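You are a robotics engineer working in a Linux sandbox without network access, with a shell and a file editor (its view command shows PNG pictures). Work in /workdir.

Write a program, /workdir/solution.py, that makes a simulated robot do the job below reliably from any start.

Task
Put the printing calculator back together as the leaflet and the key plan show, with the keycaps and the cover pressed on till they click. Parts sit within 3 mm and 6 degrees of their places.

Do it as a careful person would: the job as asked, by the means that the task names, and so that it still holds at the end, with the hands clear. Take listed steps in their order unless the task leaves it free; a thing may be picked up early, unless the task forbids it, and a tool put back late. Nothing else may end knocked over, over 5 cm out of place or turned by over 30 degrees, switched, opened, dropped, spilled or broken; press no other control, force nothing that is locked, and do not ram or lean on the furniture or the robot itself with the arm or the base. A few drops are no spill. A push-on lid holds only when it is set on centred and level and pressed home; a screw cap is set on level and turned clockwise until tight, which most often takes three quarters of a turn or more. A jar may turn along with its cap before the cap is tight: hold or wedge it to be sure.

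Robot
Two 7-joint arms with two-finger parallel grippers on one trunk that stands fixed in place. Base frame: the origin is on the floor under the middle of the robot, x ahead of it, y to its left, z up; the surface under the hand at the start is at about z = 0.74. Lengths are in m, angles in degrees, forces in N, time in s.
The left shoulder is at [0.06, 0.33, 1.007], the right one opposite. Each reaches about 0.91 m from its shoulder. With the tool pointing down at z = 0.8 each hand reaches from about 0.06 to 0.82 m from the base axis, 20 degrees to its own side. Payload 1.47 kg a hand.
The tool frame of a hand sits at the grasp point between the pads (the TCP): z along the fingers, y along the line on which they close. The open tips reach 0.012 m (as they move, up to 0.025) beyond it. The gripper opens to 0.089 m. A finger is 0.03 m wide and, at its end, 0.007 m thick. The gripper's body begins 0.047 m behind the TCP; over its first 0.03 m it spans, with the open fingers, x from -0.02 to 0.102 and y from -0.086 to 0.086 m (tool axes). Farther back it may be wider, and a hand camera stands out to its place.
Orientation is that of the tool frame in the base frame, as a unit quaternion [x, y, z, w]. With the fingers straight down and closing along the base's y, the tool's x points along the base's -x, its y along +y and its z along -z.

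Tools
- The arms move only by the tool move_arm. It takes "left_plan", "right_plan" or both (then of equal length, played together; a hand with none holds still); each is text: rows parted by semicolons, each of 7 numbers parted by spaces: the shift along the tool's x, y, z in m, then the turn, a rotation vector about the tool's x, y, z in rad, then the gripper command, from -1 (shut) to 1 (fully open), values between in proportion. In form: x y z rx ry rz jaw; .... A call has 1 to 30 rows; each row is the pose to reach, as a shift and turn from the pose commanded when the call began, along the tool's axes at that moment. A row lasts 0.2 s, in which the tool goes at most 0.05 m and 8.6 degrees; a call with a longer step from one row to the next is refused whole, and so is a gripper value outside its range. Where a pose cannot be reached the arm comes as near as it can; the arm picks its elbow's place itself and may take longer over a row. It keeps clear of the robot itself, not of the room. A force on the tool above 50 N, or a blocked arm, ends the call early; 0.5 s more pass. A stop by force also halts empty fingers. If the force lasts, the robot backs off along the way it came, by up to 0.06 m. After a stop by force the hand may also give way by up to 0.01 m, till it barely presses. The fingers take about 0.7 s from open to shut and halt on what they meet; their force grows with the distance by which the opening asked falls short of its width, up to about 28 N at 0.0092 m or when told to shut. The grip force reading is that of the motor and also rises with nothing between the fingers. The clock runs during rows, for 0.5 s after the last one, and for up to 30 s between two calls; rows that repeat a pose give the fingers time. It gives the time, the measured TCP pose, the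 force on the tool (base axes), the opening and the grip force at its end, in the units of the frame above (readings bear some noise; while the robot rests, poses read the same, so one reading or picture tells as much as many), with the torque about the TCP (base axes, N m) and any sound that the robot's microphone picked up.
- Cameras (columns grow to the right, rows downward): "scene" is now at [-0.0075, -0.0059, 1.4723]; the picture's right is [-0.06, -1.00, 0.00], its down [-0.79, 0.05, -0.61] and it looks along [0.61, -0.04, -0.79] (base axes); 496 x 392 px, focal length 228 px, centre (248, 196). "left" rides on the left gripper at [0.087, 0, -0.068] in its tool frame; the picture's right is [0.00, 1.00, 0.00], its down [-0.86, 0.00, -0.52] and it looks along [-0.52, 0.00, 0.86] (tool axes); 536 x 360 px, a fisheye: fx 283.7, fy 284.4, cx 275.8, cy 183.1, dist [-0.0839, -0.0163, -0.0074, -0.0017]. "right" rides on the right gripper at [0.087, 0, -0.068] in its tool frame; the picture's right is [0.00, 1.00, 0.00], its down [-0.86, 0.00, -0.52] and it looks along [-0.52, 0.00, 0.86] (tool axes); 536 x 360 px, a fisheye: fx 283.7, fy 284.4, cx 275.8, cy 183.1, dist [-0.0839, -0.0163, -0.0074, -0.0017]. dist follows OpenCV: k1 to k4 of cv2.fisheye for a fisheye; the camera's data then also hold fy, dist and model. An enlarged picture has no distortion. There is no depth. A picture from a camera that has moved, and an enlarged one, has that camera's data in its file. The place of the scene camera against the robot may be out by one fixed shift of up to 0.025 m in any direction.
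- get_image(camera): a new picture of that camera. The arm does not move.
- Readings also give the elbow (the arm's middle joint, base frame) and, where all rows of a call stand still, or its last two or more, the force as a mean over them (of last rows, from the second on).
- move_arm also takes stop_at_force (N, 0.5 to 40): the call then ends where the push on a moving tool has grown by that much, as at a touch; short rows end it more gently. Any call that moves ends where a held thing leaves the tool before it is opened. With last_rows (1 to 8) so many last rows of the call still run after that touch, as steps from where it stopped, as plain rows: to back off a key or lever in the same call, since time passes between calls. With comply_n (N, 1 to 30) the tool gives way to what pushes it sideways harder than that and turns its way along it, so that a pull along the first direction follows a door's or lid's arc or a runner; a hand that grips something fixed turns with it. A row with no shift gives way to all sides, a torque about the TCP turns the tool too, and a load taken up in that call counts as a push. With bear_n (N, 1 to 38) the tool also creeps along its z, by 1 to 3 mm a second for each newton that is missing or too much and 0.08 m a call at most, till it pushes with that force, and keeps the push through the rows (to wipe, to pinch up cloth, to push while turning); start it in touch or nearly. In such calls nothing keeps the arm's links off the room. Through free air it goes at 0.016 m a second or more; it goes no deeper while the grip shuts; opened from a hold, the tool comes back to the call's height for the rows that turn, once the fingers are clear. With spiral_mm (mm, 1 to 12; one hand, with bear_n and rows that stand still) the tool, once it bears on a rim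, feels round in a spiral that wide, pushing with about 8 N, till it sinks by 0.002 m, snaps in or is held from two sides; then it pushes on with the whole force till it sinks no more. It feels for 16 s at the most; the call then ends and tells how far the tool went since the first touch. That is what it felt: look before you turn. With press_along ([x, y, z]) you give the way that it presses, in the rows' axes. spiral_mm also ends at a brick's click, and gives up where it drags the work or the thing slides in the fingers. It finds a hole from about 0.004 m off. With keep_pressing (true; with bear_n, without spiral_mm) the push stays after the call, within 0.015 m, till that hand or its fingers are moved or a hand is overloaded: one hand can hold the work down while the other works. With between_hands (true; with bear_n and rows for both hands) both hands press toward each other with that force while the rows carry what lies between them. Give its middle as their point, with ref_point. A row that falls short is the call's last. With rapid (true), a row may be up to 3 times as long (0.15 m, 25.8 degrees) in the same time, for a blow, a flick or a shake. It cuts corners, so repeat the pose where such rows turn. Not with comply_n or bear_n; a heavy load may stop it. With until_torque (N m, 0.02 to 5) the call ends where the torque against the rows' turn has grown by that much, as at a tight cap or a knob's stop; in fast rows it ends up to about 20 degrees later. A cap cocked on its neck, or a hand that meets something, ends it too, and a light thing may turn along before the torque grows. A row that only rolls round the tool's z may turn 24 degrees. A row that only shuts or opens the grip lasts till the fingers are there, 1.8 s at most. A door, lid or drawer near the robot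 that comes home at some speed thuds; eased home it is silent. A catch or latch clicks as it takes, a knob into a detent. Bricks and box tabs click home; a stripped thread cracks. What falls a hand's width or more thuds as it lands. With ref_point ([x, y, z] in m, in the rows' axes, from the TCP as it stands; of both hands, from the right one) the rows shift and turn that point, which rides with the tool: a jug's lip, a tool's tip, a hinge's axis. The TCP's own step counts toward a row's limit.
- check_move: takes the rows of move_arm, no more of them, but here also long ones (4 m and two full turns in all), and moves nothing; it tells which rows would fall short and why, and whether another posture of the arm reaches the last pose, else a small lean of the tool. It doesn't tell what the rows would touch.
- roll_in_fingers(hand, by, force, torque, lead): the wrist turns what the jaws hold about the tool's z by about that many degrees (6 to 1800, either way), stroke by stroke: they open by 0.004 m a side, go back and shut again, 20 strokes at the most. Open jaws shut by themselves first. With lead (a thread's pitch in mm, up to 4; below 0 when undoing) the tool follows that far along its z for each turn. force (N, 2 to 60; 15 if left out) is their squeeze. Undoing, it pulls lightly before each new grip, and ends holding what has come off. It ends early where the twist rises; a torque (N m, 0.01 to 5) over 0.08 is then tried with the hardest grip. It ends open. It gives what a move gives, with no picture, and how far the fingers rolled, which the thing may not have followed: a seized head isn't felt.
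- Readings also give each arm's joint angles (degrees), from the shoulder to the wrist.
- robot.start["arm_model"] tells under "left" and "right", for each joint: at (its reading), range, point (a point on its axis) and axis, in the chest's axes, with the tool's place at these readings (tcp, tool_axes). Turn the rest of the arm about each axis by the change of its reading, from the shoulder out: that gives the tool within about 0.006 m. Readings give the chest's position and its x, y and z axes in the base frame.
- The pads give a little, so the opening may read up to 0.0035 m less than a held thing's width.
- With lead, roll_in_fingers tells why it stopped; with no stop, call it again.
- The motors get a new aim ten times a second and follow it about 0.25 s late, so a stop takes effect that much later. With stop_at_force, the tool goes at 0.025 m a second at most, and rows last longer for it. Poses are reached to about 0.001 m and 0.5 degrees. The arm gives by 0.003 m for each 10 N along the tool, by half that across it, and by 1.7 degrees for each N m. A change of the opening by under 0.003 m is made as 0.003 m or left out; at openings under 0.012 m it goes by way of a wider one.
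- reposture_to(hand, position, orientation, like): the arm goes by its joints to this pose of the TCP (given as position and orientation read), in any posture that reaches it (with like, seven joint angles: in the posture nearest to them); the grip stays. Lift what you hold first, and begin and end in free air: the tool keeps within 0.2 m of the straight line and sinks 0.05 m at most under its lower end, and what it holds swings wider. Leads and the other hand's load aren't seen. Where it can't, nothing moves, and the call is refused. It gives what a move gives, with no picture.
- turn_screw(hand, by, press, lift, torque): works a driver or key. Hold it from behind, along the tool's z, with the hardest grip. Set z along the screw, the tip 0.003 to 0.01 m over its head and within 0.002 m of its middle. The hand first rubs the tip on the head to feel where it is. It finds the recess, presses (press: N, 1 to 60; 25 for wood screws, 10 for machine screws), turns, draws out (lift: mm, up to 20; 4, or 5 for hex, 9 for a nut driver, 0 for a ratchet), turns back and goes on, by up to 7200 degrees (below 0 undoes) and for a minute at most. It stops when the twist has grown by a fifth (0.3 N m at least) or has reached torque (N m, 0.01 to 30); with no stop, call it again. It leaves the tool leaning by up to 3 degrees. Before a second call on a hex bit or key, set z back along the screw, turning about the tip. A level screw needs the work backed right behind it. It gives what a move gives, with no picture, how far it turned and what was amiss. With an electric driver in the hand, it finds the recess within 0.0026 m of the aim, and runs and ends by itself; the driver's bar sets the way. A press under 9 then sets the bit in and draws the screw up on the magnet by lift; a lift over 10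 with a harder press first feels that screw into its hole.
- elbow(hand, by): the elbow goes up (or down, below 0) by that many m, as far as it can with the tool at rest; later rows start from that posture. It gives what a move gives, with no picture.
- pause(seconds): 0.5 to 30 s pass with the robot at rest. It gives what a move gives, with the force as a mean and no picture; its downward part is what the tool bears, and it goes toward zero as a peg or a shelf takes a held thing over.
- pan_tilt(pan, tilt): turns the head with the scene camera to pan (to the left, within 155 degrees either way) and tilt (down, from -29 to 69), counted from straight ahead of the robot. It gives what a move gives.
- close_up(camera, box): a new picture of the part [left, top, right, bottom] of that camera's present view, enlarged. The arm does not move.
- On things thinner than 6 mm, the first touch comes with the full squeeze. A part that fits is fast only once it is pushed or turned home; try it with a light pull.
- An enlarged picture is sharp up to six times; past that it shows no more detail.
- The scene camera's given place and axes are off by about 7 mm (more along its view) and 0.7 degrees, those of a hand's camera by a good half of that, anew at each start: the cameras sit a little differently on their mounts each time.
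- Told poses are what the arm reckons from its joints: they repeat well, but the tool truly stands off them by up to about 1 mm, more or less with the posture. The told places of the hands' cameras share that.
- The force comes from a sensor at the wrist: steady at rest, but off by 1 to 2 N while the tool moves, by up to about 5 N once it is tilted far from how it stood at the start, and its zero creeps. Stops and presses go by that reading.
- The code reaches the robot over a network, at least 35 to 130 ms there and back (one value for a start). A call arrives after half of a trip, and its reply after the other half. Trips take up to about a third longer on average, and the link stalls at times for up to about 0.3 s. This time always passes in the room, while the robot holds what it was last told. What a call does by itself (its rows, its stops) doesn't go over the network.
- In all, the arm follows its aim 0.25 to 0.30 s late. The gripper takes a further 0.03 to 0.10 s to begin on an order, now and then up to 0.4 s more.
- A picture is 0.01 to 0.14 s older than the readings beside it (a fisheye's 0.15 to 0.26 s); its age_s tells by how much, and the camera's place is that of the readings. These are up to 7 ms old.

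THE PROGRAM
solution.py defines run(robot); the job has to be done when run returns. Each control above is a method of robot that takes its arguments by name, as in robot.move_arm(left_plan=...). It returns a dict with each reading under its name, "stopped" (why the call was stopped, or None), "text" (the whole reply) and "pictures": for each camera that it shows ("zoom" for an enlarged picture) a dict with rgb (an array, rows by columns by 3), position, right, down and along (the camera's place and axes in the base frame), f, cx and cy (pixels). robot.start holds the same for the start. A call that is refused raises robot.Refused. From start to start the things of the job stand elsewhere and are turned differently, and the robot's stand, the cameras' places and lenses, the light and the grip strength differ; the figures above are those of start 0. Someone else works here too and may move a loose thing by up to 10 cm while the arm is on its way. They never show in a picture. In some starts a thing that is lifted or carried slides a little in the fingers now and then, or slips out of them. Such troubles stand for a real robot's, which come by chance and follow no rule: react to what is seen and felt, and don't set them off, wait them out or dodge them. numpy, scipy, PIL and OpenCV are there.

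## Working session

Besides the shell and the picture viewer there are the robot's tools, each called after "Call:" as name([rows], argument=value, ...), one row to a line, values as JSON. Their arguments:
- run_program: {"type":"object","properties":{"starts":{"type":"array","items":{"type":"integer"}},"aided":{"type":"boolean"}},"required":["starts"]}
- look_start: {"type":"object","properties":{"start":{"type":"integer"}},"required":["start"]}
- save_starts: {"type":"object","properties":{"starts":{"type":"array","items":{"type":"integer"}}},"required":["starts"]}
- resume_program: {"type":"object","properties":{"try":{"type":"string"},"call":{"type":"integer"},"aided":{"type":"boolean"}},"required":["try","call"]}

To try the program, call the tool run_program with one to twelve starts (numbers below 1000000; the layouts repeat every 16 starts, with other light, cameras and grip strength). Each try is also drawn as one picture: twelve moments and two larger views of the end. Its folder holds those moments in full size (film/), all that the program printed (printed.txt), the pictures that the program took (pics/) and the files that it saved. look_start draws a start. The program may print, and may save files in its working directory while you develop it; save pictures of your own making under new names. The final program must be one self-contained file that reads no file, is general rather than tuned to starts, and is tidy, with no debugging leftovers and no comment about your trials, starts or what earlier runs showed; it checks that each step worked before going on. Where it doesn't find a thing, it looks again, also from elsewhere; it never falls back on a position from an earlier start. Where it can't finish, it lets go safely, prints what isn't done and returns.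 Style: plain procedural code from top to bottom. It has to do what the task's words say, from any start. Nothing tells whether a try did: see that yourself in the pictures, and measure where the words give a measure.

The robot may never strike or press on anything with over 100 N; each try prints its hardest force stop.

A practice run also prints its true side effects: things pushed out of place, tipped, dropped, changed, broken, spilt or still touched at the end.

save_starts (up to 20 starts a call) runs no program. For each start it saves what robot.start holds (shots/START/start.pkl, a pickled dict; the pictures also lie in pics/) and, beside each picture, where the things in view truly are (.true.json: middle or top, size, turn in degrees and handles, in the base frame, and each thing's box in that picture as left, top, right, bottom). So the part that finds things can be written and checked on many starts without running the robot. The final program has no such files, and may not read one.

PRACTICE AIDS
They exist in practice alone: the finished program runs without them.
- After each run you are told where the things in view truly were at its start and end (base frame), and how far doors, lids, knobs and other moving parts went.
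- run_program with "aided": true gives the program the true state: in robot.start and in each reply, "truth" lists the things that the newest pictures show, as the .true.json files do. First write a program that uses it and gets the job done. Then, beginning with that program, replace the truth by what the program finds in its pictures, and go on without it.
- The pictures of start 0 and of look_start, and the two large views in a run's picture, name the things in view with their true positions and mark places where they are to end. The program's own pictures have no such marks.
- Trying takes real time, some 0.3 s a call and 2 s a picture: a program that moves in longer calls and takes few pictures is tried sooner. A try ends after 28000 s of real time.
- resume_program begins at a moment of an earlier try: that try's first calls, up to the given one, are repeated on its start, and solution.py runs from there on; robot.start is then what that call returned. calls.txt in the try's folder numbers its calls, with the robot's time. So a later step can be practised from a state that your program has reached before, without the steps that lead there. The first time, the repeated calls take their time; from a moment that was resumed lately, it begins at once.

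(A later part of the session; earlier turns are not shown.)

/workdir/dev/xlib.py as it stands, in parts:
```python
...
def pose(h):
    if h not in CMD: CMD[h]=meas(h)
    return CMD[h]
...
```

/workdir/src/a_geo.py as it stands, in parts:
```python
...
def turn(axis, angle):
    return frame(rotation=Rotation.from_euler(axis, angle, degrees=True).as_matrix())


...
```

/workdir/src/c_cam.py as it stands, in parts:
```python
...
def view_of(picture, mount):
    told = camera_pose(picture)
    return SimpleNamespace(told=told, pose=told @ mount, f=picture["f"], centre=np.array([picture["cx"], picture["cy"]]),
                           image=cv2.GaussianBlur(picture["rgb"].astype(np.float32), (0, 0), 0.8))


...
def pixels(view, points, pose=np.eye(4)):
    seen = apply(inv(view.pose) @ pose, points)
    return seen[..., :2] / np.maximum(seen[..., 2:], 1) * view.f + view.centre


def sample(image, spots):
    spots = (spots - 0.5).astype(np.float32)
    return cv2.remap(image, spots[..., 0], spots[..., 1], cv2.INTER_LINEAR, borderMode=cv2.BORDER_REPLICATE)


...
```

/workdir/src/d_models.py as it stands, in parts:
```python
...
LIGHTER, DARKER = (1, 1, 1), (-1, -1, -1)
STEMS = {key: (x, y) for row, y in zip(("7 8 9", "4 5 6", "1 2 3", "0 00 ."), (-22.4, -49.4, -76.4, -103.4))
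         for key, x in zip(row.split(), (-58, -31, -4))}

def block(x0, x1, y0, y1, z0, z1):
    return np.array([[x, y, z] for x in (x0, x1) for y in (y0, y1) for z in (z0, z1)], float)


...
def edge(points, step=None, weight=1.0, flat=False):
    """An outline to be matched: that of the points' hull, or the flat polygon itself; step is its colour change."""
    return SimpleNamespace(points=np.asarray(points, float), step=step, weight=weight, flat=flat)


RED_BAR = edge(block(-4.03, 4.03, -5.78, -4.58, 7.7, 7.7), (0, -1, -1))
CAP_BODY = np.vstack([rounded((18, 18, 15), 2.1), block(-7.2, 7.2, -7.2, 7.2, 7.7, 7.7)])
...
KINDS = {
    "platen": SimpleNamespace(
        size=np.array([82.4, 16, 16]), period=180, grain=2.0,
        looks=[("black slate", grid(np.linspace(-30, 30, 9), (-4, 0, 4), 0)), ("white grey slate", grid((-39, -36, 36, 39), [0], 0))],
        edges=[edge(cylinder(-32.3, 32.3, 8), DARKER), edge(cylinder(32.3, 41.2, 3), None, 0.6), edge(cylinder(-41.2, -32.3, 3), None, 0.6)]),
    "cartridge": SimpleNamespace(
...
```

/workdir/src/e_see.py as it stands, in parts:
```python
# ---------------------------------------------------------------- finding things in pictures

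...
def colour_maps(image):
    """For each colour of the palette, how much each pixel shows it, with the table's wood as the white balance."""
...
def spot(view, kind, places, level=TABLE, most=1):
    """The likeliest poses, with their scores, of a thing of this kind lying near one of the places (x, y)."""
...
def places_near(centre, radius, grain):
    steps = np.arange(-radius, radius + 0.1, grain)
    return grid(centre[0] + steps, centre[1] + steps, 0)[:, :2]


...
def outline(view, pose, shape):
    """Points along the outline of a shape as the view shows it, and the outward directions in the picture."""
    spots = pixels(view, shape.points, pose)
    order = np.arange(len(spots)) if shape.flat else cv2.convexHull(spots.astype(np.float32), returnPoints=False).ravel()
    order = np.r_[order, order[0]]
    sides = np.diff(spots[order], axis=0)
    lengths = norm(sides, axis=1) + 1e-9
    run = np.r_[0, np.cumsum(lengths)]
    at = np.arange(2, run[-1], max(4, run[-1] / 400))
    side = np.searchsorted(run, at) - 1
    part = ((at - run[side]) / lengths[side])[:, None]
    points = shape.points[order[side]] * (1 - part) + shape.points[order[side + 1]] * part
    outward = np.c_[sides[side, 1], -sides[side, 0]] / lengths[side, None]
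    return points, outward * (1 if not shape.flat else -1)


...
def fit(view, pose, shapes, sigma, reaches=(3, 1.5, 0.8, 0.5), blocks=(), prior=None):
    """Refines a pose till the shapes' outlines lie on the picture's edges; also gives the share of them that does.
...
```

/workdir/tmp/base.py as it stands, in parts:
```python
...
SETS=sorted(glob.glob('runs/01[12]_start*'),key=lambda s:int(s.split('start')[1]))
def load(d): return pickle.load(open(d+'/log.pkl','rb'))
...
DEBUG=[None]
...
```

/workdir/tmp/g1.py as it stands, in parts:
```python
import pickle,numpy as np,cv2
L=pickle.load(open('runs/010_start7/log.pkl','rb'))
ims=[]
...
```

View /workdir/tmp/a.png

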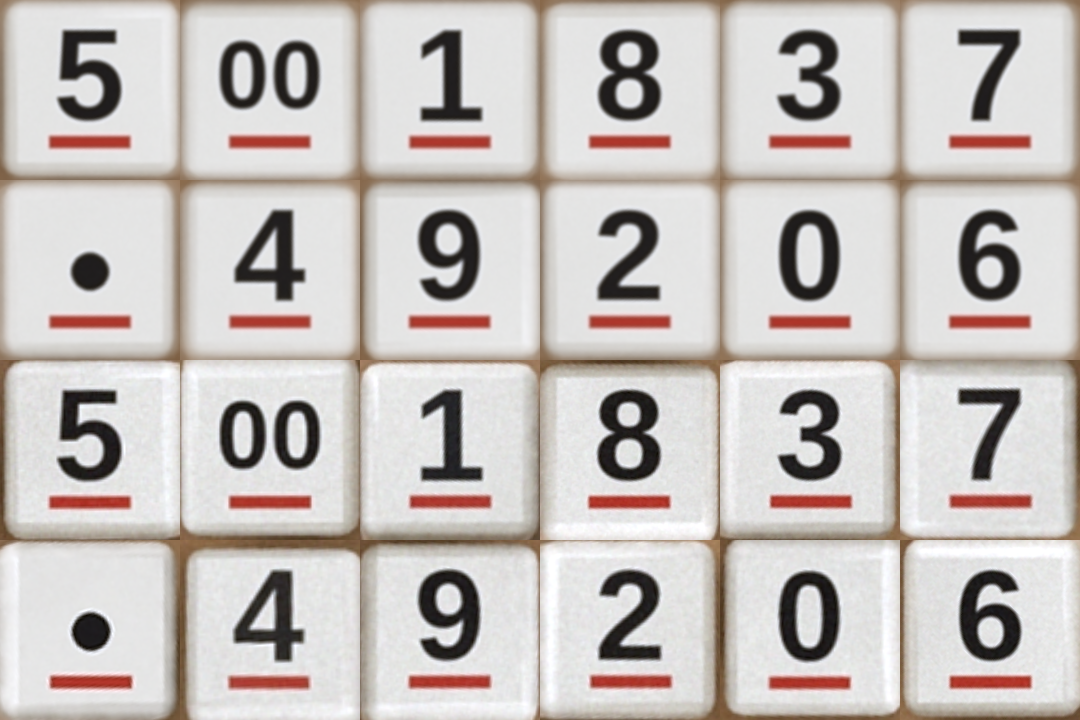

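```bash
cd /workdir
cat > tmp/s5.py <<'E'
exec(open('/workdir/tmp/base.py').read())
labs=pickle.load(open('tmp/labs.pkl','rb')); names="5 00 1 8 3 7 . 4 9 2 0 6".split(); out={}
for k,n in enumerate(names):
    ims=[l[1].mean(2).astype(np.float32) for l in labs if l[0]==k]; m=np.mean(ims,0)
    # align each to the mean, keeping the mean affine at identity
    Ws=[cv2.findTransformECC(m[20:160,15:165].copy(),i[20:160,15:165].copy(),np.eye(2,3,dtype=np.float32),cv2.MOTION_AFFINE,(3,50,1e-5),None,1)[1] for i in ims]
    Wm=np.vstack([np.mean(Ws,0),[0,0,1]]); S=np.array([[1,0,15],[0,1,20],[0,0,1.]])
    m=np.mean([cv2.warpAffine(i,(S@np.vstack([W,[0,0,1]])@inv(Wm)@inv(S))[:2],(180,180),flags=cv2.INTER_CUBIC|cv2.WARP_INVERSE_MAP) for i,W in zip(ims,Ws)],0)
    big=cv2.resize(m,None,fx=8,fy=8,interpolation=cv2.INTER_CUBIC); b=(big<0.57).astype(np.uint8); b[129*8:]=0; b[:22*8]=0; b[:,:25*8]=0; b[:,155*8:]=0
    polys=[]
    for c in cv2.findContours(b,cv2.RETR_LIST,cv2.CHAIN_APPROX_NONE)[0]:
        if len(c)<100: continue
        v=cv2.approxPolyDP(c,13,True)[:,0].astype(float); c=c[::3,0].astype(float)
        def res(x):
            a=x.reshape(-1,2); d=np.roll(a,-1,0)-a; t=np.clip(((c[:,None]-a)*d).sum(2)/(d*d).sum(1),0,1)
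            return np.r_[norm(c[:,None]-a-t[...,None]*d,axis=2).min(1),0.1*(x-v.ravel())]
        v=least_squares(res,v.ravel()).x.reshape(-1,2)
        polys.append(np.round(np.c_[(v[:,0]+.5)/80-9,9-(v[:,1]+.5)/80]*20).astype(int))
    out[n]=' / '.join(' '.join('%d,%d'%tuple(p) for p in P) for P in polys)
import textwrap
s='# Outlines of the legends as x,y in twentieths of a millimetre, the ink on the left; a slash parts two outlines.\nLEGENDS = {\n'
for n in "0 00 . 1 2 3 4 5 6 7 8 9".split():
    lines=textwrap.wrap(out[n],108); pad=' '*(8+len(n))
    s+=f'    "{n}": '+('\n'+pad).join('"'+l+(' "' if i<len(lines)-1 else '",') for i,l in enumerate(lines))+'\n'
s+='}\n'
print(s); open('tmp/legends.txt','w').write(s)
E
python tmp/s5.py
```

```text
# Outlines of the legends as x,y in twentieths of a millimetre, the ink on the left; a slash parts two outlines.
LEGENDS = {
    "0": "-5,92 11,90 21,77 26,42 23,-10 14,-30 -1,-35 -14,-31 -24,-17 -28,17 -26,68 -17,87 / -8,119 -34,112 -51,91 "
         "-60,56 -61,10 -54,-23 -41,-47 -20,-60 8,-62 32,-53 49,-30 58,3 59,47 53,81 40,104 20,117",
    "00": "54,78 68,72 74,45 72,-4 58,-19 39,-13 33,14 34,57 40,73 / -54,78 -41,72 -35,50 -36,4 -42,-13 -56,-18 -70,-11 "
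          "-75,15 -74,58 -67,73 / 46,98 26,90 12,69 8,33 11,-2 21,-24 36,-35 56,-38 75,-33 89,-19 97,4 99,39 95,66 "
          "85,85 70,96 / -59,98 -78,93 -91,79 -99,56 -100,22 -96,-4 -87,-24 -72,-35 -50,-38 -31,-31 -17,-15 -10,8 -9,43 "
          "-15,70 -25,87 -38,95",
    ".": "4,36 -22,28 -36,8 -37,-12 -27,-30 -9,-41 9,-41 29,-29 40,-4 29,23",
    "1": "22,119 -12,119 -56,89 -56,63 -17,87 -13,84 -13,-32 -16,-36 -57,-36 -57,-61 63,-61 63,-36 25,-36 22,-31",
    "2": "-39,111 -56,93 -63,70 -30,67 -18,89 2,93 19,85 22,64 13,47 -44,-5 -63,-33 -63,-59 59,-59 59,-33 -20,-32 "
         "-21,-23 45,34 57,63 53,92 38,110 13,119 -16,119",
    "3": "-18,118 -42,109 -57,92 -62,73 -30,71 -20,88 -2,93 15,88 22,75 20,57 8,46 -20,43 -20,19 12,15 25,2 25,-17 "
         "17,-30 0,-34 -20,-30 -33,-9 -63,-12 -64,-18 -55,-39 -35,-55 -9,-61 23,-59 48,-46 61,-19 56,13 26,32 51,50 "
         "57,77 50,98 34,112 12,119",
    "4": "13,86 12,1 -37,1 -40,6 / 6,119 -69,2 -70,-20 -68,-24 12,-24 13,-60 41,-61 45,-58 45,-25 69,-23 69,0 45,2 "
         "45,119",
    "5": "-52,119 -54,116 -60,21 -28,20 -11,32 8,32 23,19 28,-3 21,-24 5,-34 -19,-32 -33,-13 -65,-16 -61,-31 -48,-48 "
         "-26,-59 6,-61 30,-55 48,-42 59,-24 62,0 59,24 47,45 27,57 1,60 -26,50 -23,90 -19,94 51,94 51,119",
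    "6": "-6,28 18,24 27,2 23,-24 6,-36 -15,-31 -27,-8 -24,16 / -3,120 -29,112 -49,91 -60,60 -62,15 -57,-18 -43,-43 "
         "-23,-57 2,-61 28,-57 48,-43 58,-21 60,7 52,32 32,50 1,54 -29,38 -25,70 -11,90 10,93 26,76 55,80 46,102 "
         "28,116",
    "7": "59,119 -62,119 -62,91 21,91 24,87 -16,22 -33,-24 -37,-60 -3,-61 11,8 59,93",
    "8": "-14,22 11,22 26,8 26,-21 14,-36 -10,-37 -27,-25 -28,5 / -13,95 7,96 20,86 23,63 14,48 -9,46 -23,57 -24,82 / "
         "-21,118 -47,106 -60,83 -56,55 -33,34 -57,17 -64,-9 -58,-36 -40,-53 -14,-61 16,-60 42,-51 58,-31 62,-4 54,19 "
         "31,35 51,51 58,74 52,98 36,112 13,119",
    "9": "-5,94 16,86 25,59 18,37 -2,28 -21,35 -30,57 -25,83 / -9,120 -34,114 -51,101 -61,81 -63,51 -53,23 -32,6 -3,4 "
         "27,20 21,-15 7,-32 -15,-34 -30,-16 -60,-20 -50,-43 -32,-57 -2,-62 27,-54 46,-33 57,-1 59,45 53,80 40,104 "
         "19,117",
}
```

```bash
cd /workdir && python - <<'E'
s=open('src/d_models.py').read()
leg=open('tmp/legends.txt').read()
s=s.replace("\n\ndef block(", "\n"+leg+"\n\ndef block(",1)
s=s.replace('''RED_BAR = edge(''','''def legend_outlines(key):
    outlines = [np.array([point.split(",") for point in text.split()], float) / 20 for text in LEGENDS[key].split("/")]
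    return [np.c_[points[::-1], np.full(len(points), 7.7)] for points in outlines]


RED_BAR = edge(''')
open('src/d_models.py','w').write(s)
s=open('src/e_see.py').read()
s=s.replace("""    outward = np.c_[sides[side, 1], -sides[side, 0]] / lengths[side, None]
    return points, outward * (1 if not shape.flat else -1)""","""    return points, np.c_[sides[side, 1], -sides[side, 0]] / lengths[side, None]""")
s+='''def legend_picture(key):
    ink = np.zeros((280, 280), np.uint8)
    shapes = legend_outlines(key) + [RED_BAR.points[[0, 2, 6, 4]]]
    cv2.fillPoly(ink, [np.round(points[:, :2] * 20 + 139.5).astype(np.int32) for points in shapes], 255)
    return cv2.GaussianBlur(cv2.resize(ink, (56, 56), interpolation=cv2.INTER_AREA).astype(np.float32), (0, 0), 1)


LEGEND_PICTURES = {key: legend_picture(key) for key in LEGENDS}


def read_key(view, pose):
    """The likeness, the legend and the pose, turned so that the legend is upright, of the cap at this pose."""
    steps = np.arange(-7.375, 7.5, 0.25)
    label = np.stack(np.broadcast_arrays(steps, steps[:, None], 7.7), -1)
    readings = []
    for yaw in (0, 90, 180, 270):
        ink = -sample(view.image, pixels(view, label, pose @ turn("z", yaw)))[..., 1]
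        readings += [(cv2.matchTemplate(ink, picture, cv2.TM_CCOEFF_NORMED).max(), key, yaw)
                     for key, picture in LEGEND_PICTURES.items()]
    likeness, key, yaw = max(readings)
    if DEBUG: DEBUG.append(sorted(readings)[-2:])
    return likeness, key, pose @ turn("z", yaw)


def kind_of(name):
    return "cap" if name in STEMS else name


def edges_of(name):
    if name not in STEMS:
        return KINDS[name].edges
    return KINDS["cap"].edges + [RED_BAR] + [edge(points, DARKER, flat=True) for points in legend_outlines(name)]


'''
open('src/e_see.py','w').write(s)
E
cat > tmp/s6.py <<'E'
exec(open('/workdir/tmp/base.py').read())
names="5 00 1 8 3 7 . 4 9 2 0 6".split(); R=[]
for d in SETS:
    L=load(d); tr=L[0][1]['truth']; tr=tr if isinstance(tr,list) else tr['things']; order=[t['centre'] for t in tr if 'key' in t['name']]
    for t,x in L:
        if t!='hand' or 'key' not in x[0]['name']: continue
        th,h,pic=x; v=view_of(pic,np.eye(4)); v.colours=colour_maps(v.image); c=np.array(th['centre'])*1000
        s,T=spot(v,'cap',places_near(c,25,1.5))[0]
        T,q=fit(v,T,KINDS['cap'].edges,[5,5,15,.5,.5,10],reaches=(4,2,1.5,0.8,0.5,0.5))
        l,key,T=read_key(v,T); two=DEBUG[-1]
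        T2,q2=fit(v,T,edges_of(key)[1:],[5,5,15,.2,.2,10],reaches=(0.8,0.5,0.4))
        R.append((key==names[order.index(th['centre'])],l,l-two[0][0],q2,T2[2,3]-T[2,3],list(STEMS).index(key)))
R=np.array(R); print(R.min(0),R.max(0),R.mean(0),R.std(0)); print([(k,R[R[:,5]==i,4].mean().round(2),R[R[:,5]==i,4].std().round(2)) for i,k in enumerate(STEMS)])
# board geometry
pic=load('runs/010_start7')[0][1]['pictures']['scene']; v=view_of(pic,np.eye(4))
def ray(u,w): return v.pose[:3,:3]@np.r_[(np.array([u,w])-v.centre)/v.f,1]
e=v.pose[:3,3]
for c in ([(184,150),(288,144),(175,67),(289,65)],[(292,152),(341,153),(297,83.5),(350,85)]):
    b=[e+ray(*p)*(740-e[2])/ray(*p)[2] for p in c[:2]]; s=np.linalg.lstsq(np.c_[-ray(*c[2]),ray(*c[3])],b[1]-b[0],rcond=None)[0]
    print(b,e+ray(*c[2])*s[0],e+ray(*c[3])*s[1])
E
python tmp/s6.py
```

```text
[ 1.    0.98  0.08  1.   -1.79  0.  ] [ 1.    0.99  0.56  1.    2.18 11.  ] [1.   0.99 0.21 1.   0.3  5.5 ] [0.   0.   0.15 0.   0.8  3.45]
[('7', np.float64(0.5), np.float64(0.67)), ('8', np.float64(0.11), np.float64(0.82)), ('9', np.float64(0.37), np.float64(0.68)), ('4', np.float64(0.54), np.float64(0.8)), ('5', np.float64(0.37), np.float64(0.68)), ('6', np.float64(0.19), np.float64(0.78)), ('1', np.float64(0.48), np.float64(0.77)), ('2', np.float64(0.22), np.float64(0.76)), ('3', np.float64(0.15), np.float64(0.74)), ('0', np.float64(0.28), np.float64(0.78)), ('00', np.float64(0.11), np.float64(0.67)), ('.', np.float64(0.32), np.float64(1.2))]
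[array([814.84, 269.82, 740.  ]), array([ 852.63, -174.44,  740.  ])] [ 994.05  280.19 1002.59] [1027.93 -164.21  994.2 ]
[array([ 801.82, -186.3 ,  740.  ]), array([ 795.41, -391.  ,  740.  ])] [ 949.11 -191.67  960.24] [ 941.57 -396.3   958.12]
```

```bash
cd /workdir; ls; ls src dev tmp | head -100; cat src/a_geo.py src/b_arm.py
```

```text
dev
pics
runs
shots
solution.py
src
start0
tmp
dev:
cam0.py
dbg.py
e1.py
e2.py
e3.py
e4.py
e5.py
e6.py
e7.py
models.py
vis.py
xlib.py

src:
a_geo.py
b_arm.py
c_cam.py
d_models.py
e_see.py

tmp:
a.png
b.png
ba.py
ba2.py
base.py
calviews.pkl
calviews2.pkl
g1.py
k1.py
labs.pkl
legends.txt
m.py
mont.py
o2.py
ortho.py
s1.py
s2.py
s3.py
s4.py
s5.py
s6.py
scenes0.png
scenes1.png
t2.py
tr.py
tri.py
v1.py
v2.py
v3.py
v4.py
"""Reassembles the printing calculator: platen, cartridge, cover, roll, then the keycaps row by row.

Lengths are in millimetres and angles in degrees; poses are 4 x 4 matrices in the base frame.
"""
from types import SimpleNamespace

import cv2
import numpy as np
from numpy.linalg import inv, norm
from scipy.optimize import least_squares
from scipy.spatial.transform import Rotation

TABLE = 740.0
HANDS = ("left", "right")


# ---------------------------------------------------------------- poses

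def frame(position=(0, 0, 0), rotation=np.eye(3)):
    pose = np.eye(4)
    pose[:3, :3], pose[:3, 3] = rotation, position
    return pose


def shift(x=0.0, y=0.0, z=0.0):
    return frame((x, y, z))


def turn(axis, angle):
    return frame(rotation=Rotation.from_euler(axis, angle, degrees=True).as_matrix())


def twist(six):
    return frame(six[:3], Rotation.from_rotvec(np.radians(six[3:])).as_matrix())


def untwist(pose):
    return np.r_[pose[:3, 3], np.degrees(Rotation.from_matrix(pose[:3, :3]).as_rotvec())]


def apply(pose, points):
    return np.asarray(points, float) @ pose[:3, :3].T + pose[:3, 3]


def blend(a, b, part):
    return a @ twist(untwist(inv(a) @ b) * part)


def apart(a, b):
    """Distance and angle between two poses."""
    six = untwist(inv(a) @ b)
    return norm(six[:3]), norm(six[3:])


def unit(vector):
    return np.asarray(vector, float) / norm(vector)


def heading(pose):
    return np.degrees(np.arctan2(pose[1, 0], pose[0, 0]))


def on_table(x, y, yaw=0.0):
    return shift(x, y, TABLE) @ turn("z", yaw)


# ---------------------------------------------------------------- moving the arms

WRIST_BEHIND, WRIST_BESIDE = 247.0, 76.0
MOST_STRETCH, MOST_SPIN = 641.0, 158.0
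FULL_GAP = 89.0
TRAVEL_HEIGHT = TABLE + 160
DOWN = np.array([0.0, 0.0, -1.0])


def tool_pose(job, hand):
    rotation = Rotation.from_quat(job.reading[hand + "_orientation"]).as_matrix()
    return frame(np.array(job.reading[hand + "_position"]) * 1000, rotation)


def finger_gap(job, hand):
    return job.reading[hand + "_finger_gap"] * 1000


def tip_length(gap):
    """How far the fingertips reach beyond the TCP at this opening."""
    return np.sqrt(50.3 ** 2 - ((gap - 21) / 2) ** 2) - 25.2


def wrist(job, hand, pose):
    """Distance from shoulder to wrist, and angle of the last joint, for this tool pose."""
    x, y, z = (pose[:3, 3] - WRIST_BEHIND * pose[:3, 2] - job.shoulder[hand]) @ pose[:3, :3]
    return np.hypot(np.hypot(x, y) - WRIST_BESIDE, z), np.degrees(np.arctan2(y, x))


def reaches(job, hand, pose):
    stretch, spin = wrist(job, hand, pose)
    return 200 < stretch < MOST_STRETCH and abs(spin) < MOST_SPIN


def tool_at(job, hand, position, pointing, spin):
    """The tool pose with this position, direction of the fingers and angle of the last joint."""
    z = unit(pointing)
    y = unit(np.cross(z, position - WRIST_BEHIND * z - job.shoulder[hand]))
    return frame(position, np.c_[np.cross(y, z), y, z]) @ turn("z", -spin)


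def follow(job, hand, poses, gap=None, pace=40.0, **options):
    """Moves the tool through the poses on straight lines; tells whether it arrived."""
    if gap is not None:
        job.gap[hand] = gap
    jaw = job.gap[hand] / FULL_GAP * 2 - 1
    steps, last = [], job.aim[hand]
    for pose in poses:
        distance, angle = apart(last, pose)
        count = int(max(distance / pace, angle / 8)) + 1
        steps += [blend(last, pose, (i + 1) / count) for i in range(count)]
        last = pose
    steps += [last] * 2
    job.heard = ""
    for first in range(0, len(steps), 21):
        batch = steps[first:first + 21]
        rows = [untwist(inv(job.aim[hand]) @ step) for step in batch]
        plan = "; ".join(" ".join(f"{v:.5f}" for v in (*row[:3] / 1000, *np.radians(row[3:]), jaw)) for row in rows)
        job.reading = job.robot.move_arm(**{hand + "_plan": plan}, **options)
        job.heard += str(job.reading.get("heard", ""))
        if job.reading["stopped"] or "out of reach" in job.reading["text"]:
            job.aim[hand] = tool_pose(job, hand)
            return False
        job.aim[hand] = batch[-1]
    return True


def way_up(job, hand, pose):
    """Poses from this one up to the travel height, drawn in as far as the arm's reach demands."""
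    poses = [pose]
    while poses[-1][2, 3] < TRAVEL_HEIGHT - 1:
        pose = shift(z=min(30, TRAVEL_HEIGHT - pose[2, 3])) @ pose
        while wrist(job, hand, pose)[0] > MOST_STRETCH:
            pose = shift(*unit((job.shoulder[hand] - pose[:3, 3])[:2]) * 3) @ pose
        poses.append(pose)
    return poses


def travel(job, hand, goal, gap=None):
    """Takes the tool over everything on the table to the goal, turning the way its last joint allows."""
    up, down = way_up(job, hand, job.aim[hand]), way_up(job, hand, goal)[::-1]
    a, b = up[-1], down[0]
    joint = job.reading[hand + "_joint angles"][6] * (1 if hand == "left" else -1)
    spin_a = joint + (wrist(job, hand, a)[1] - joint + 180) % 360 - 180
    spin_b = wrist(job, hand, b)[1]
    count = int(max(apart(a, b)[0] / 38, (abs(spin_b - spin_a) + apart(a, b)[0] / 8) / 7)) + 1
    across = [tool_at(job, hand, (a + t * (b - a))[:3, 3], (a + t * (b - a))[:3, 2], spin_a + t * (spin_b - spin_a))
              for t in np.arange(1, count) / count]
    return follow(job, hand, up[1:] + across + down + [goal], gap)


def park(job, hand):
    side = 1 if hand == "left" else -1
    spin = np.clip(job.reading[hand + "_joint angles"][6] * side, -90, 90)
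    return travel(job, hand, tool_at(job, hand, np.array([230, 580 * side, TABLE + 270]), DOWN, spin))
```

```bash
cd /workdir; cat src/c_cam.py; cut -c1-220 src/d_models.py
```

```text
# ---------------------------------------------------------------- pictures

WOOD = np.array([150.0, 103.0, 58.0])


def camera_pose(picture):
    axes = Rotation.from_matrix(np.c_[picture["right"], picture["down"], picture["along"]]).as_matrix()
    return frame(np.array(picture["position"]) * 1000, axes)


def view_of(picture, mount):
    told = camera_pose(picture)
    return SimpleNamespace(told=told, pose=told @ mount, f=picture["f"], centre=np.array([picture["cx"], picture["cy"]]),
                           image=cv2.GaussianBlur(picture["rgb"].astype(np.float32), (0, 0), 0.8))


def lens_pixels(lens, points):
    """Where points, given in the camera's frame, lie in its whole picture."""
    x, y, z = points.T
    aside = np.hypot(x, y) + 1e-9
    angle = np.arctan2(aside, z)
    bent = angle * np.polyval(np.r_[lens["dist"][::-1], 1], angle ** 2) if "dist" in lens else np.tan(angle)
    return np.c_[x, y] * (lens["f"] * bent / aside)[:, None] + (lens["cx"], lens["cy"])


def close_up(job, camera, points):
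    """An enlarged picture that holds the points."""
    lens = job.lens[camera]
    told = tool_pose(job, camera) @ job.seat[camera] if camera in HANDS else camera_pose(lens)
    spots = lens_pixels(lens, apply(inv(told @ job.mount[camera]), points))
    size = np.array(lens["rgb"].shape[1::-1])
    low, high = np.clip(spots.min(0), 0, size), np.clip(spots.max(0), 0, size)
    half = np.clip(high - low, size[0] / 6, size) / 2
    middle = np.clip((low + high) / 2, half, size - half)
    reply = job.robot.close_up(camera=camera, box=[int(v) for v in np.r_[middle - half, middle + half]])
    return view_of(reply["pictures"]["zoom"], job.mount[camera])


def pixels(view, points, pose=np.eye(4)):
    seen = apply(inv(view.pose) @ pose, points)
    return seen[..., :2] / np.maximum(seen[..., 2:], 1) * view.f + view.centre


def sample(image, spots):
    spots = (spots - 0.5).astype(np.float32)
    return cv2.remap(image, spots[..., 0], spots[..., 1], cv2.INTER_LINEAR, borderMode=cv2.BORDER_REPLICATE)


def top_view(views, low, high, height, grain):
    """The views, all taken from one point, redrawn as one that looks straight down.

    It covers the rectangle from low to high at the given height, with grain mm to a pixel.
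    """
    eye = views[0].pose[:3, 3]
    x, y = np.meshgrid(np.arange(low[0], high[0], grain) + grain / 2, np.arange(high[1], low[1], -grain) - grain / 2)
    ground = np.stack([x, y, np.full_like(x, height)], -1)
    image, best = np.zeros(x.shape + (3,), np.float32), np.zeros(x.shape)
    for view in views:
        spots = pixels(view, ground)
        inside = np.minimum(spots, view.image.shape[1::-1] - spots).min(-1)
        blur = 0.4 * grain * view.f / norm(eye - ground[len(x) // 2, len(x[0]) // 2])
        better = inside > best
        image[better] = sample(cv2.GaussianBlur(view.image, (0, 0), blur), spots)[better]
        best[better] = inside[better]
    return SimpleNamespace(pose=shift(*eye) @ turn("x", 180), f=(eye[2] - height) / grain, image=image, seen=best > 0,
                           centre=np.array([eye[0] - low[0], high[1] - eye[1]]) / grain, ground=ground)


# ---------------------------------------------------------------- what the things look like

LIGHTER, DARKER = (1, 1, 1), (-1, -1, -1)
STEMS = {key: (x, y) for row, y in zip(("7 8 9", "4 5 6", "1 2 3", "0 00 ."), (-22.4, -49.4, -76.4, -103.4))
         for key, x in zip(row.split(), (-58, -31, -4))}

# Outlines of the legends as x,y in twentieths of a millimetre, the ink on the left; a slash parts two outlines.
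LEGENDS = {
    "0": "-5,92 11,90 21,77 26,42 23,-10 14,-30 -1,-35 -14,-31 -24,-17 -28,17 -26,68 -17,87 / -8,119 -34,112 -51,91 "
         "-60,56 -61,10 -54,-23 -41,-47 -20,-60 8,-62 32,-53 49,-30 58,3 59,47 53,81 40,104 20,117",
    "00": "54,78 68,72 74,45 72,-4 58,-19 39,-13 33,14 34,57 40,73 / -54,78 -41,72 -35,50 -36,4 -42,-13 -56,-18 -70,-11 "
          "-75,15 -74,58 -67,73 / 46,98 26,90 12,69 8,33 11,-2 21,-24 36,-35 56,-38 75,-33 89,-19 97,4 99,39 95,66 "
          "85,85 70,96 / -59,98 -78,93 -91,79 -99,56 -100,22 -96,-4 -87,-24 -72,-35 -50,-38 -31,-31 -17,-15 -10,8 -9,43 "
          "-15,70 -25,87 -38,95",
    ".": "4,36 -22,28 -36,8 -37,-12 -27,-30 -9,-41 9,-41 29,-29 40,-4 29,23",
    "1": "22,119 -12,119 -56,89 -56,63 -17,87 -13,84 -13,-32 -16,-36 -57,-36 -57,-61 63,-61 63,-36 25,-36 22,-31",
    "2": "-39,111 -56,93 -63,70 -30,67 -18,89 2,93 19,85 22,64 13,47 -44,-5 -63,-33 -63,-59 59,-59 59,-33 -20,-32 "
         "-21,-23 45,34 57,63 53,92 38,110 13,119 -16,119",
    "3": "-18,118 -42,109 -57,92 -62,73 -30,71 -20,88 -2,93 15,88 22,75 20,57 8,46 -20,43 -20,19 12,15 25,2 25,-17 "
         "17,-30 0,-34 -20,-30 -33,-9 -63,-12 -64,-18 -55,-39 -35,-55 -9,-61 23,-59 48,-46 61,-19 56,13 26,32 51,50 "
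         "57,77 50,98 34,112 12,119",
    "4": "13,86 12,1 -37,1 -40,6 / 6,119 -69,2 -70,-20 -68,-24 12,-24 13,-60 41,-61 45,-58 45,-25 69,-23 69,0 45,2 "
         "45,119",
    "5": "-52,119 -54,116 -60,21 -28,20 -11,32 8,32 23,19 28,-3 21,-24 5,-34 -19,-32 -33,-13 -65,-16 -61,-31 -48,-48 "
         "-26,-59 6,-61 30,-55 48,-42 59,-24 62,0 59,24 47,45 27,57 1,60 -26,50 -23,90 -19,94 51,94 51,119",
    "6": "-6,28 18,24 27,2 23,-24 6,-36 -15,-31 -27,-8 -24,16 / -3,120 -29,112 -49,91 -60,60 -62,15 -57,-18 -43,-43 "
         "-23,-57 2,-61 28,-57 48,-43 58,-21 60,7 52,32 32,50 1,54 -29,38 -25,70 -11,90 10,93 26,76 55,80 46,102 "
         "28,116",
    "7": "59,119 -62,119 -62,91 21,91 24,87 -16,22 -33,-24 -37,-60 -3,-61 11,8 59,93",
    "8": "-14,22 11,22 26,8 26,-21 14,-36 -10,-37 -27,-25 -28,5 / -13,95 7,96 20,86 23,63 14,48 -9,46 -23,57 -24,82 / "
         "-21,118 -47,106 -60,83 -56,55 -33,34 -57,17 -64,-9 -58,-36 -40,-53 -14,-61 16,-60 42,-51 58,-31 62,-4 54,19 "
         "31,35 51,51 58,74 52,98 36,112 13,119",
    "9": "-5,94 16,86 25,59 18,37 -2,28 -21,35 -30,57 -25,83 / -9,120 -34,114 -51,101 -61,81 -63,51 -53,23 -32,6 -3,4 "
         "27,20 21,-15 7,-32 -15,-34 -30,-16 -60,-20 -50,-43 -32,-57 -2,-62 27,-54 46,-33 57,-1 59,45 53,80 40,104 "
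         "19,117",
}


def block(x0, x1, y0, y1, z0, z1):
    return np.array([[x, y, z] for x in (x0, x1) for y in (y0, y1) for z in (z0, z1)], float)


def box(size, centre=(0, 0, 0)):
    return block(-1, 1, -1, 1, -1, 1) * size / 2 + centre


def grid(xs, ys, z):
    return np.array([[x, y, z] for x in xs for y in ys], float)


def rounded(size, radius, centre=(0, 0, 0)):
    a, b = np.meshgrid(*[np.linspace(0, np.pi / 2, 5)] * 2)
    corner = np.stack([np.cos(a) * np.cos(b), np.sin(a) * np.cos(b), np.sin(b)], -1).reshape(-1, 3) * radius
    return np.vstack([(corner + np.array(size) / 2 - radius) * sign for sign in box(2)]) + centre


def disc(radius, z=0.0, count=48):
    angle = np.linspace(0, 2 * np.pi, count, endpoint=False)
    return np.c_[radius * np.cos(angle), radius * np.sin(angle), np.full(count, z)]


def cylinder(x0, x1, radius):
    return np.vstack([disc(radius, x0), disc(radius, x1)])[:, ::-1]


def rim(x, y, z):
    """Points along the four sides of a rectangle."""
    along = np.linspace(-0.8, 0.8, 5)
    return np.vstack([grid(along * x, (-y, y), z), grid((-x, x), along * y, z)])


def edge(points, step=None, weight=1.0, flat=False):
    """An outline to be matched: that of the points' hull, or the flat polygon itself; step is its colour change."""
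    return SimpleNamespace(points=np.asarray(points, float), step=step, weight=weight, flat=flat)


def legend_outlines(key):
    outlines = [np.array([point.split(",") for point in text.split()], float) / 20 for text in LEGENDS[key].split("/")]
    return [np.c_[points[::-1], np.full(len(points), 7.7)] for points in outlines]


RED_BAR = edge(block(-4.03, 4.03, -5.78, -4.58, 7.7, 7.7), (0, -1, -1))
CAP_BODY = np.vstack([rounded((18, 18, 15), 2.1), block(-7.2, 7.2, -7.2, 7.2, 7.7, 7.7)])
COVER_BODY = np.vstack([rounded((150, 56, 28.6), 2.6), block(-75, 75, -28, 28, -14.3, -14.3)])

# Each part has its origin in its middle. "looks" lists points on it with the colours that they show.
KINDS = {
    "platen": SimpleNamespace(
        size=np.array([82.4, 16, 16]), period=180, grain=2.0,
        looks=[("black slate", grid(np.linspace(-30, 30, 9), (-4, 0, 4), 0)), ("white grey slate", grid((-39, -36, 36, 39), [0], 0))],
        edges=[edge(cylinder(-32.3, 32.3, 8), DARKER), edge(cylinder(32.3, 41.2, 3), None, 0.6), edge(cylinder(-41.2, -32.3, 3), None, 0.6)]),
    "cartridge": SimpleNamespace(
        size=np.array([26, 30, 22.2]), period=180, grain=1.5,
        looks=[("purple", rim(10.5, 12.5, 11)), ("white grey", disc(3, 11, 6))],
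        edges=[edge(rounded((26, 30, 22.2), 1.1)), edge(disc(7, 11.2), LIGHTER)]),
    "cover": SimpleNamespace(
        size=np.array([150, 56, 28.6]), period=360, grain=3.0,
        looks=[("slate black", grid(np.linspace(-70, 70, 7), (-10, 3, 23), 14)), ("red wood", grid(np.linspace(-60, 60, 7), [-19], 14))],
        edges=[edge(COVER_BODY), edge(block(-68, 68, -22, -16, 14.4, 14.4), (1, 0.2, -0.3)), edge(block(-56, 8, 12, 17, 14.4, 14.4), DARKER)]),
    "roll": SimpleNamespace(
        size=np.array([57, 48, 48]), period=180, grain=2.5,
        looks=[("white grey", np.vstack([rim(25, 20, 0), grid((-25, 0, 25), [0], 21), grid((-25, 25), [0], -15)]))],
        edges=[edge(cylinder(-28.5, 28.5, 24), (-0.3, 0.2, 1))]),
    "cap": SimpleNamespace(
        size=np.array([18, 18, 15]), period=90, grain=1.5,
        looks=[("white grey", rim(7, 7, 7))],
        edges=[edge(CAP_BODY, (0.2, 0.5, 1))]),
    "calculator": SimpleNamespace(
        size=np.array([170, 244, 60]), period=360, grain=5.0,
        looks=[("black slate", grid((-72, -44, -17, 15), (-36, -63, -90), 30)),
               ("grey", grid((25, 50, 75), (70, 90, 110), 30)), ("blue", grid((33, 60), (-74, -105), 46)),
               ("red", grid([33], (-22, -51), 46)), ("black slate", grid((-45, -20, 0, 45), (20, 40), 35))]),
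}


def stem_shape(x, y):
    tiers = ((2, 2, 43), (3, 2, 42), (2, 3, 42), (3, 2, 34), (2, 3, 34), (2, 2, 33))
    return np.vstack([grid((x - a, x + a), (y - b, y + b), z) for a, b, z in tiers])


FUNCTION_KEYS = [((33, -22.4), 18, (1, 0.4, 0)), ((60, -22.4), 18, LIGHTER), ((33, -49.4), 18, (1, 0, 0)),
                 ((60, -49.4), 18, LIGHTER), ((33, -89.9), 45, (0, 0.4, 1)), ((60, -89.9), 45, (0, 0.4, 1))]
CALCULATOR_EDGES = [edge(block(-75.05, 76.08, -117.3, -8.16, 30.2, 30.2), DARKER),
                    edge(block(29.3, 36.1, -48, -44.8, 46.1, 46.1), LIGHTER)]
CALCULATOR_EDGES += [edge(rounded((18, length, 15), 2.1, (*at, 38.5)), step, 0.4) for at, length, step in FUNCTION_KEYS]
BAY = edge(block(-69.1, 69.1, 6.07, 53.92, 30.3, 30.3), DARKER)
CALCULATOR_BLOCKS = [block(-85, 85, -122, 120, 0, 30), block(-58, 10, 70, 114, 30, 48), block(27.5, 60.7, 11.4, 48.6, 30, 38),
                     block(-63, -57, 21, 39, 30, 50.6), block(9, 15, 21, 39, 30, 50.6)]
CALCULATOR_BLOCKS += [box((18, length, 16), (*at, 38)) for at, length, _ in FUNCTION_KEYS]
```

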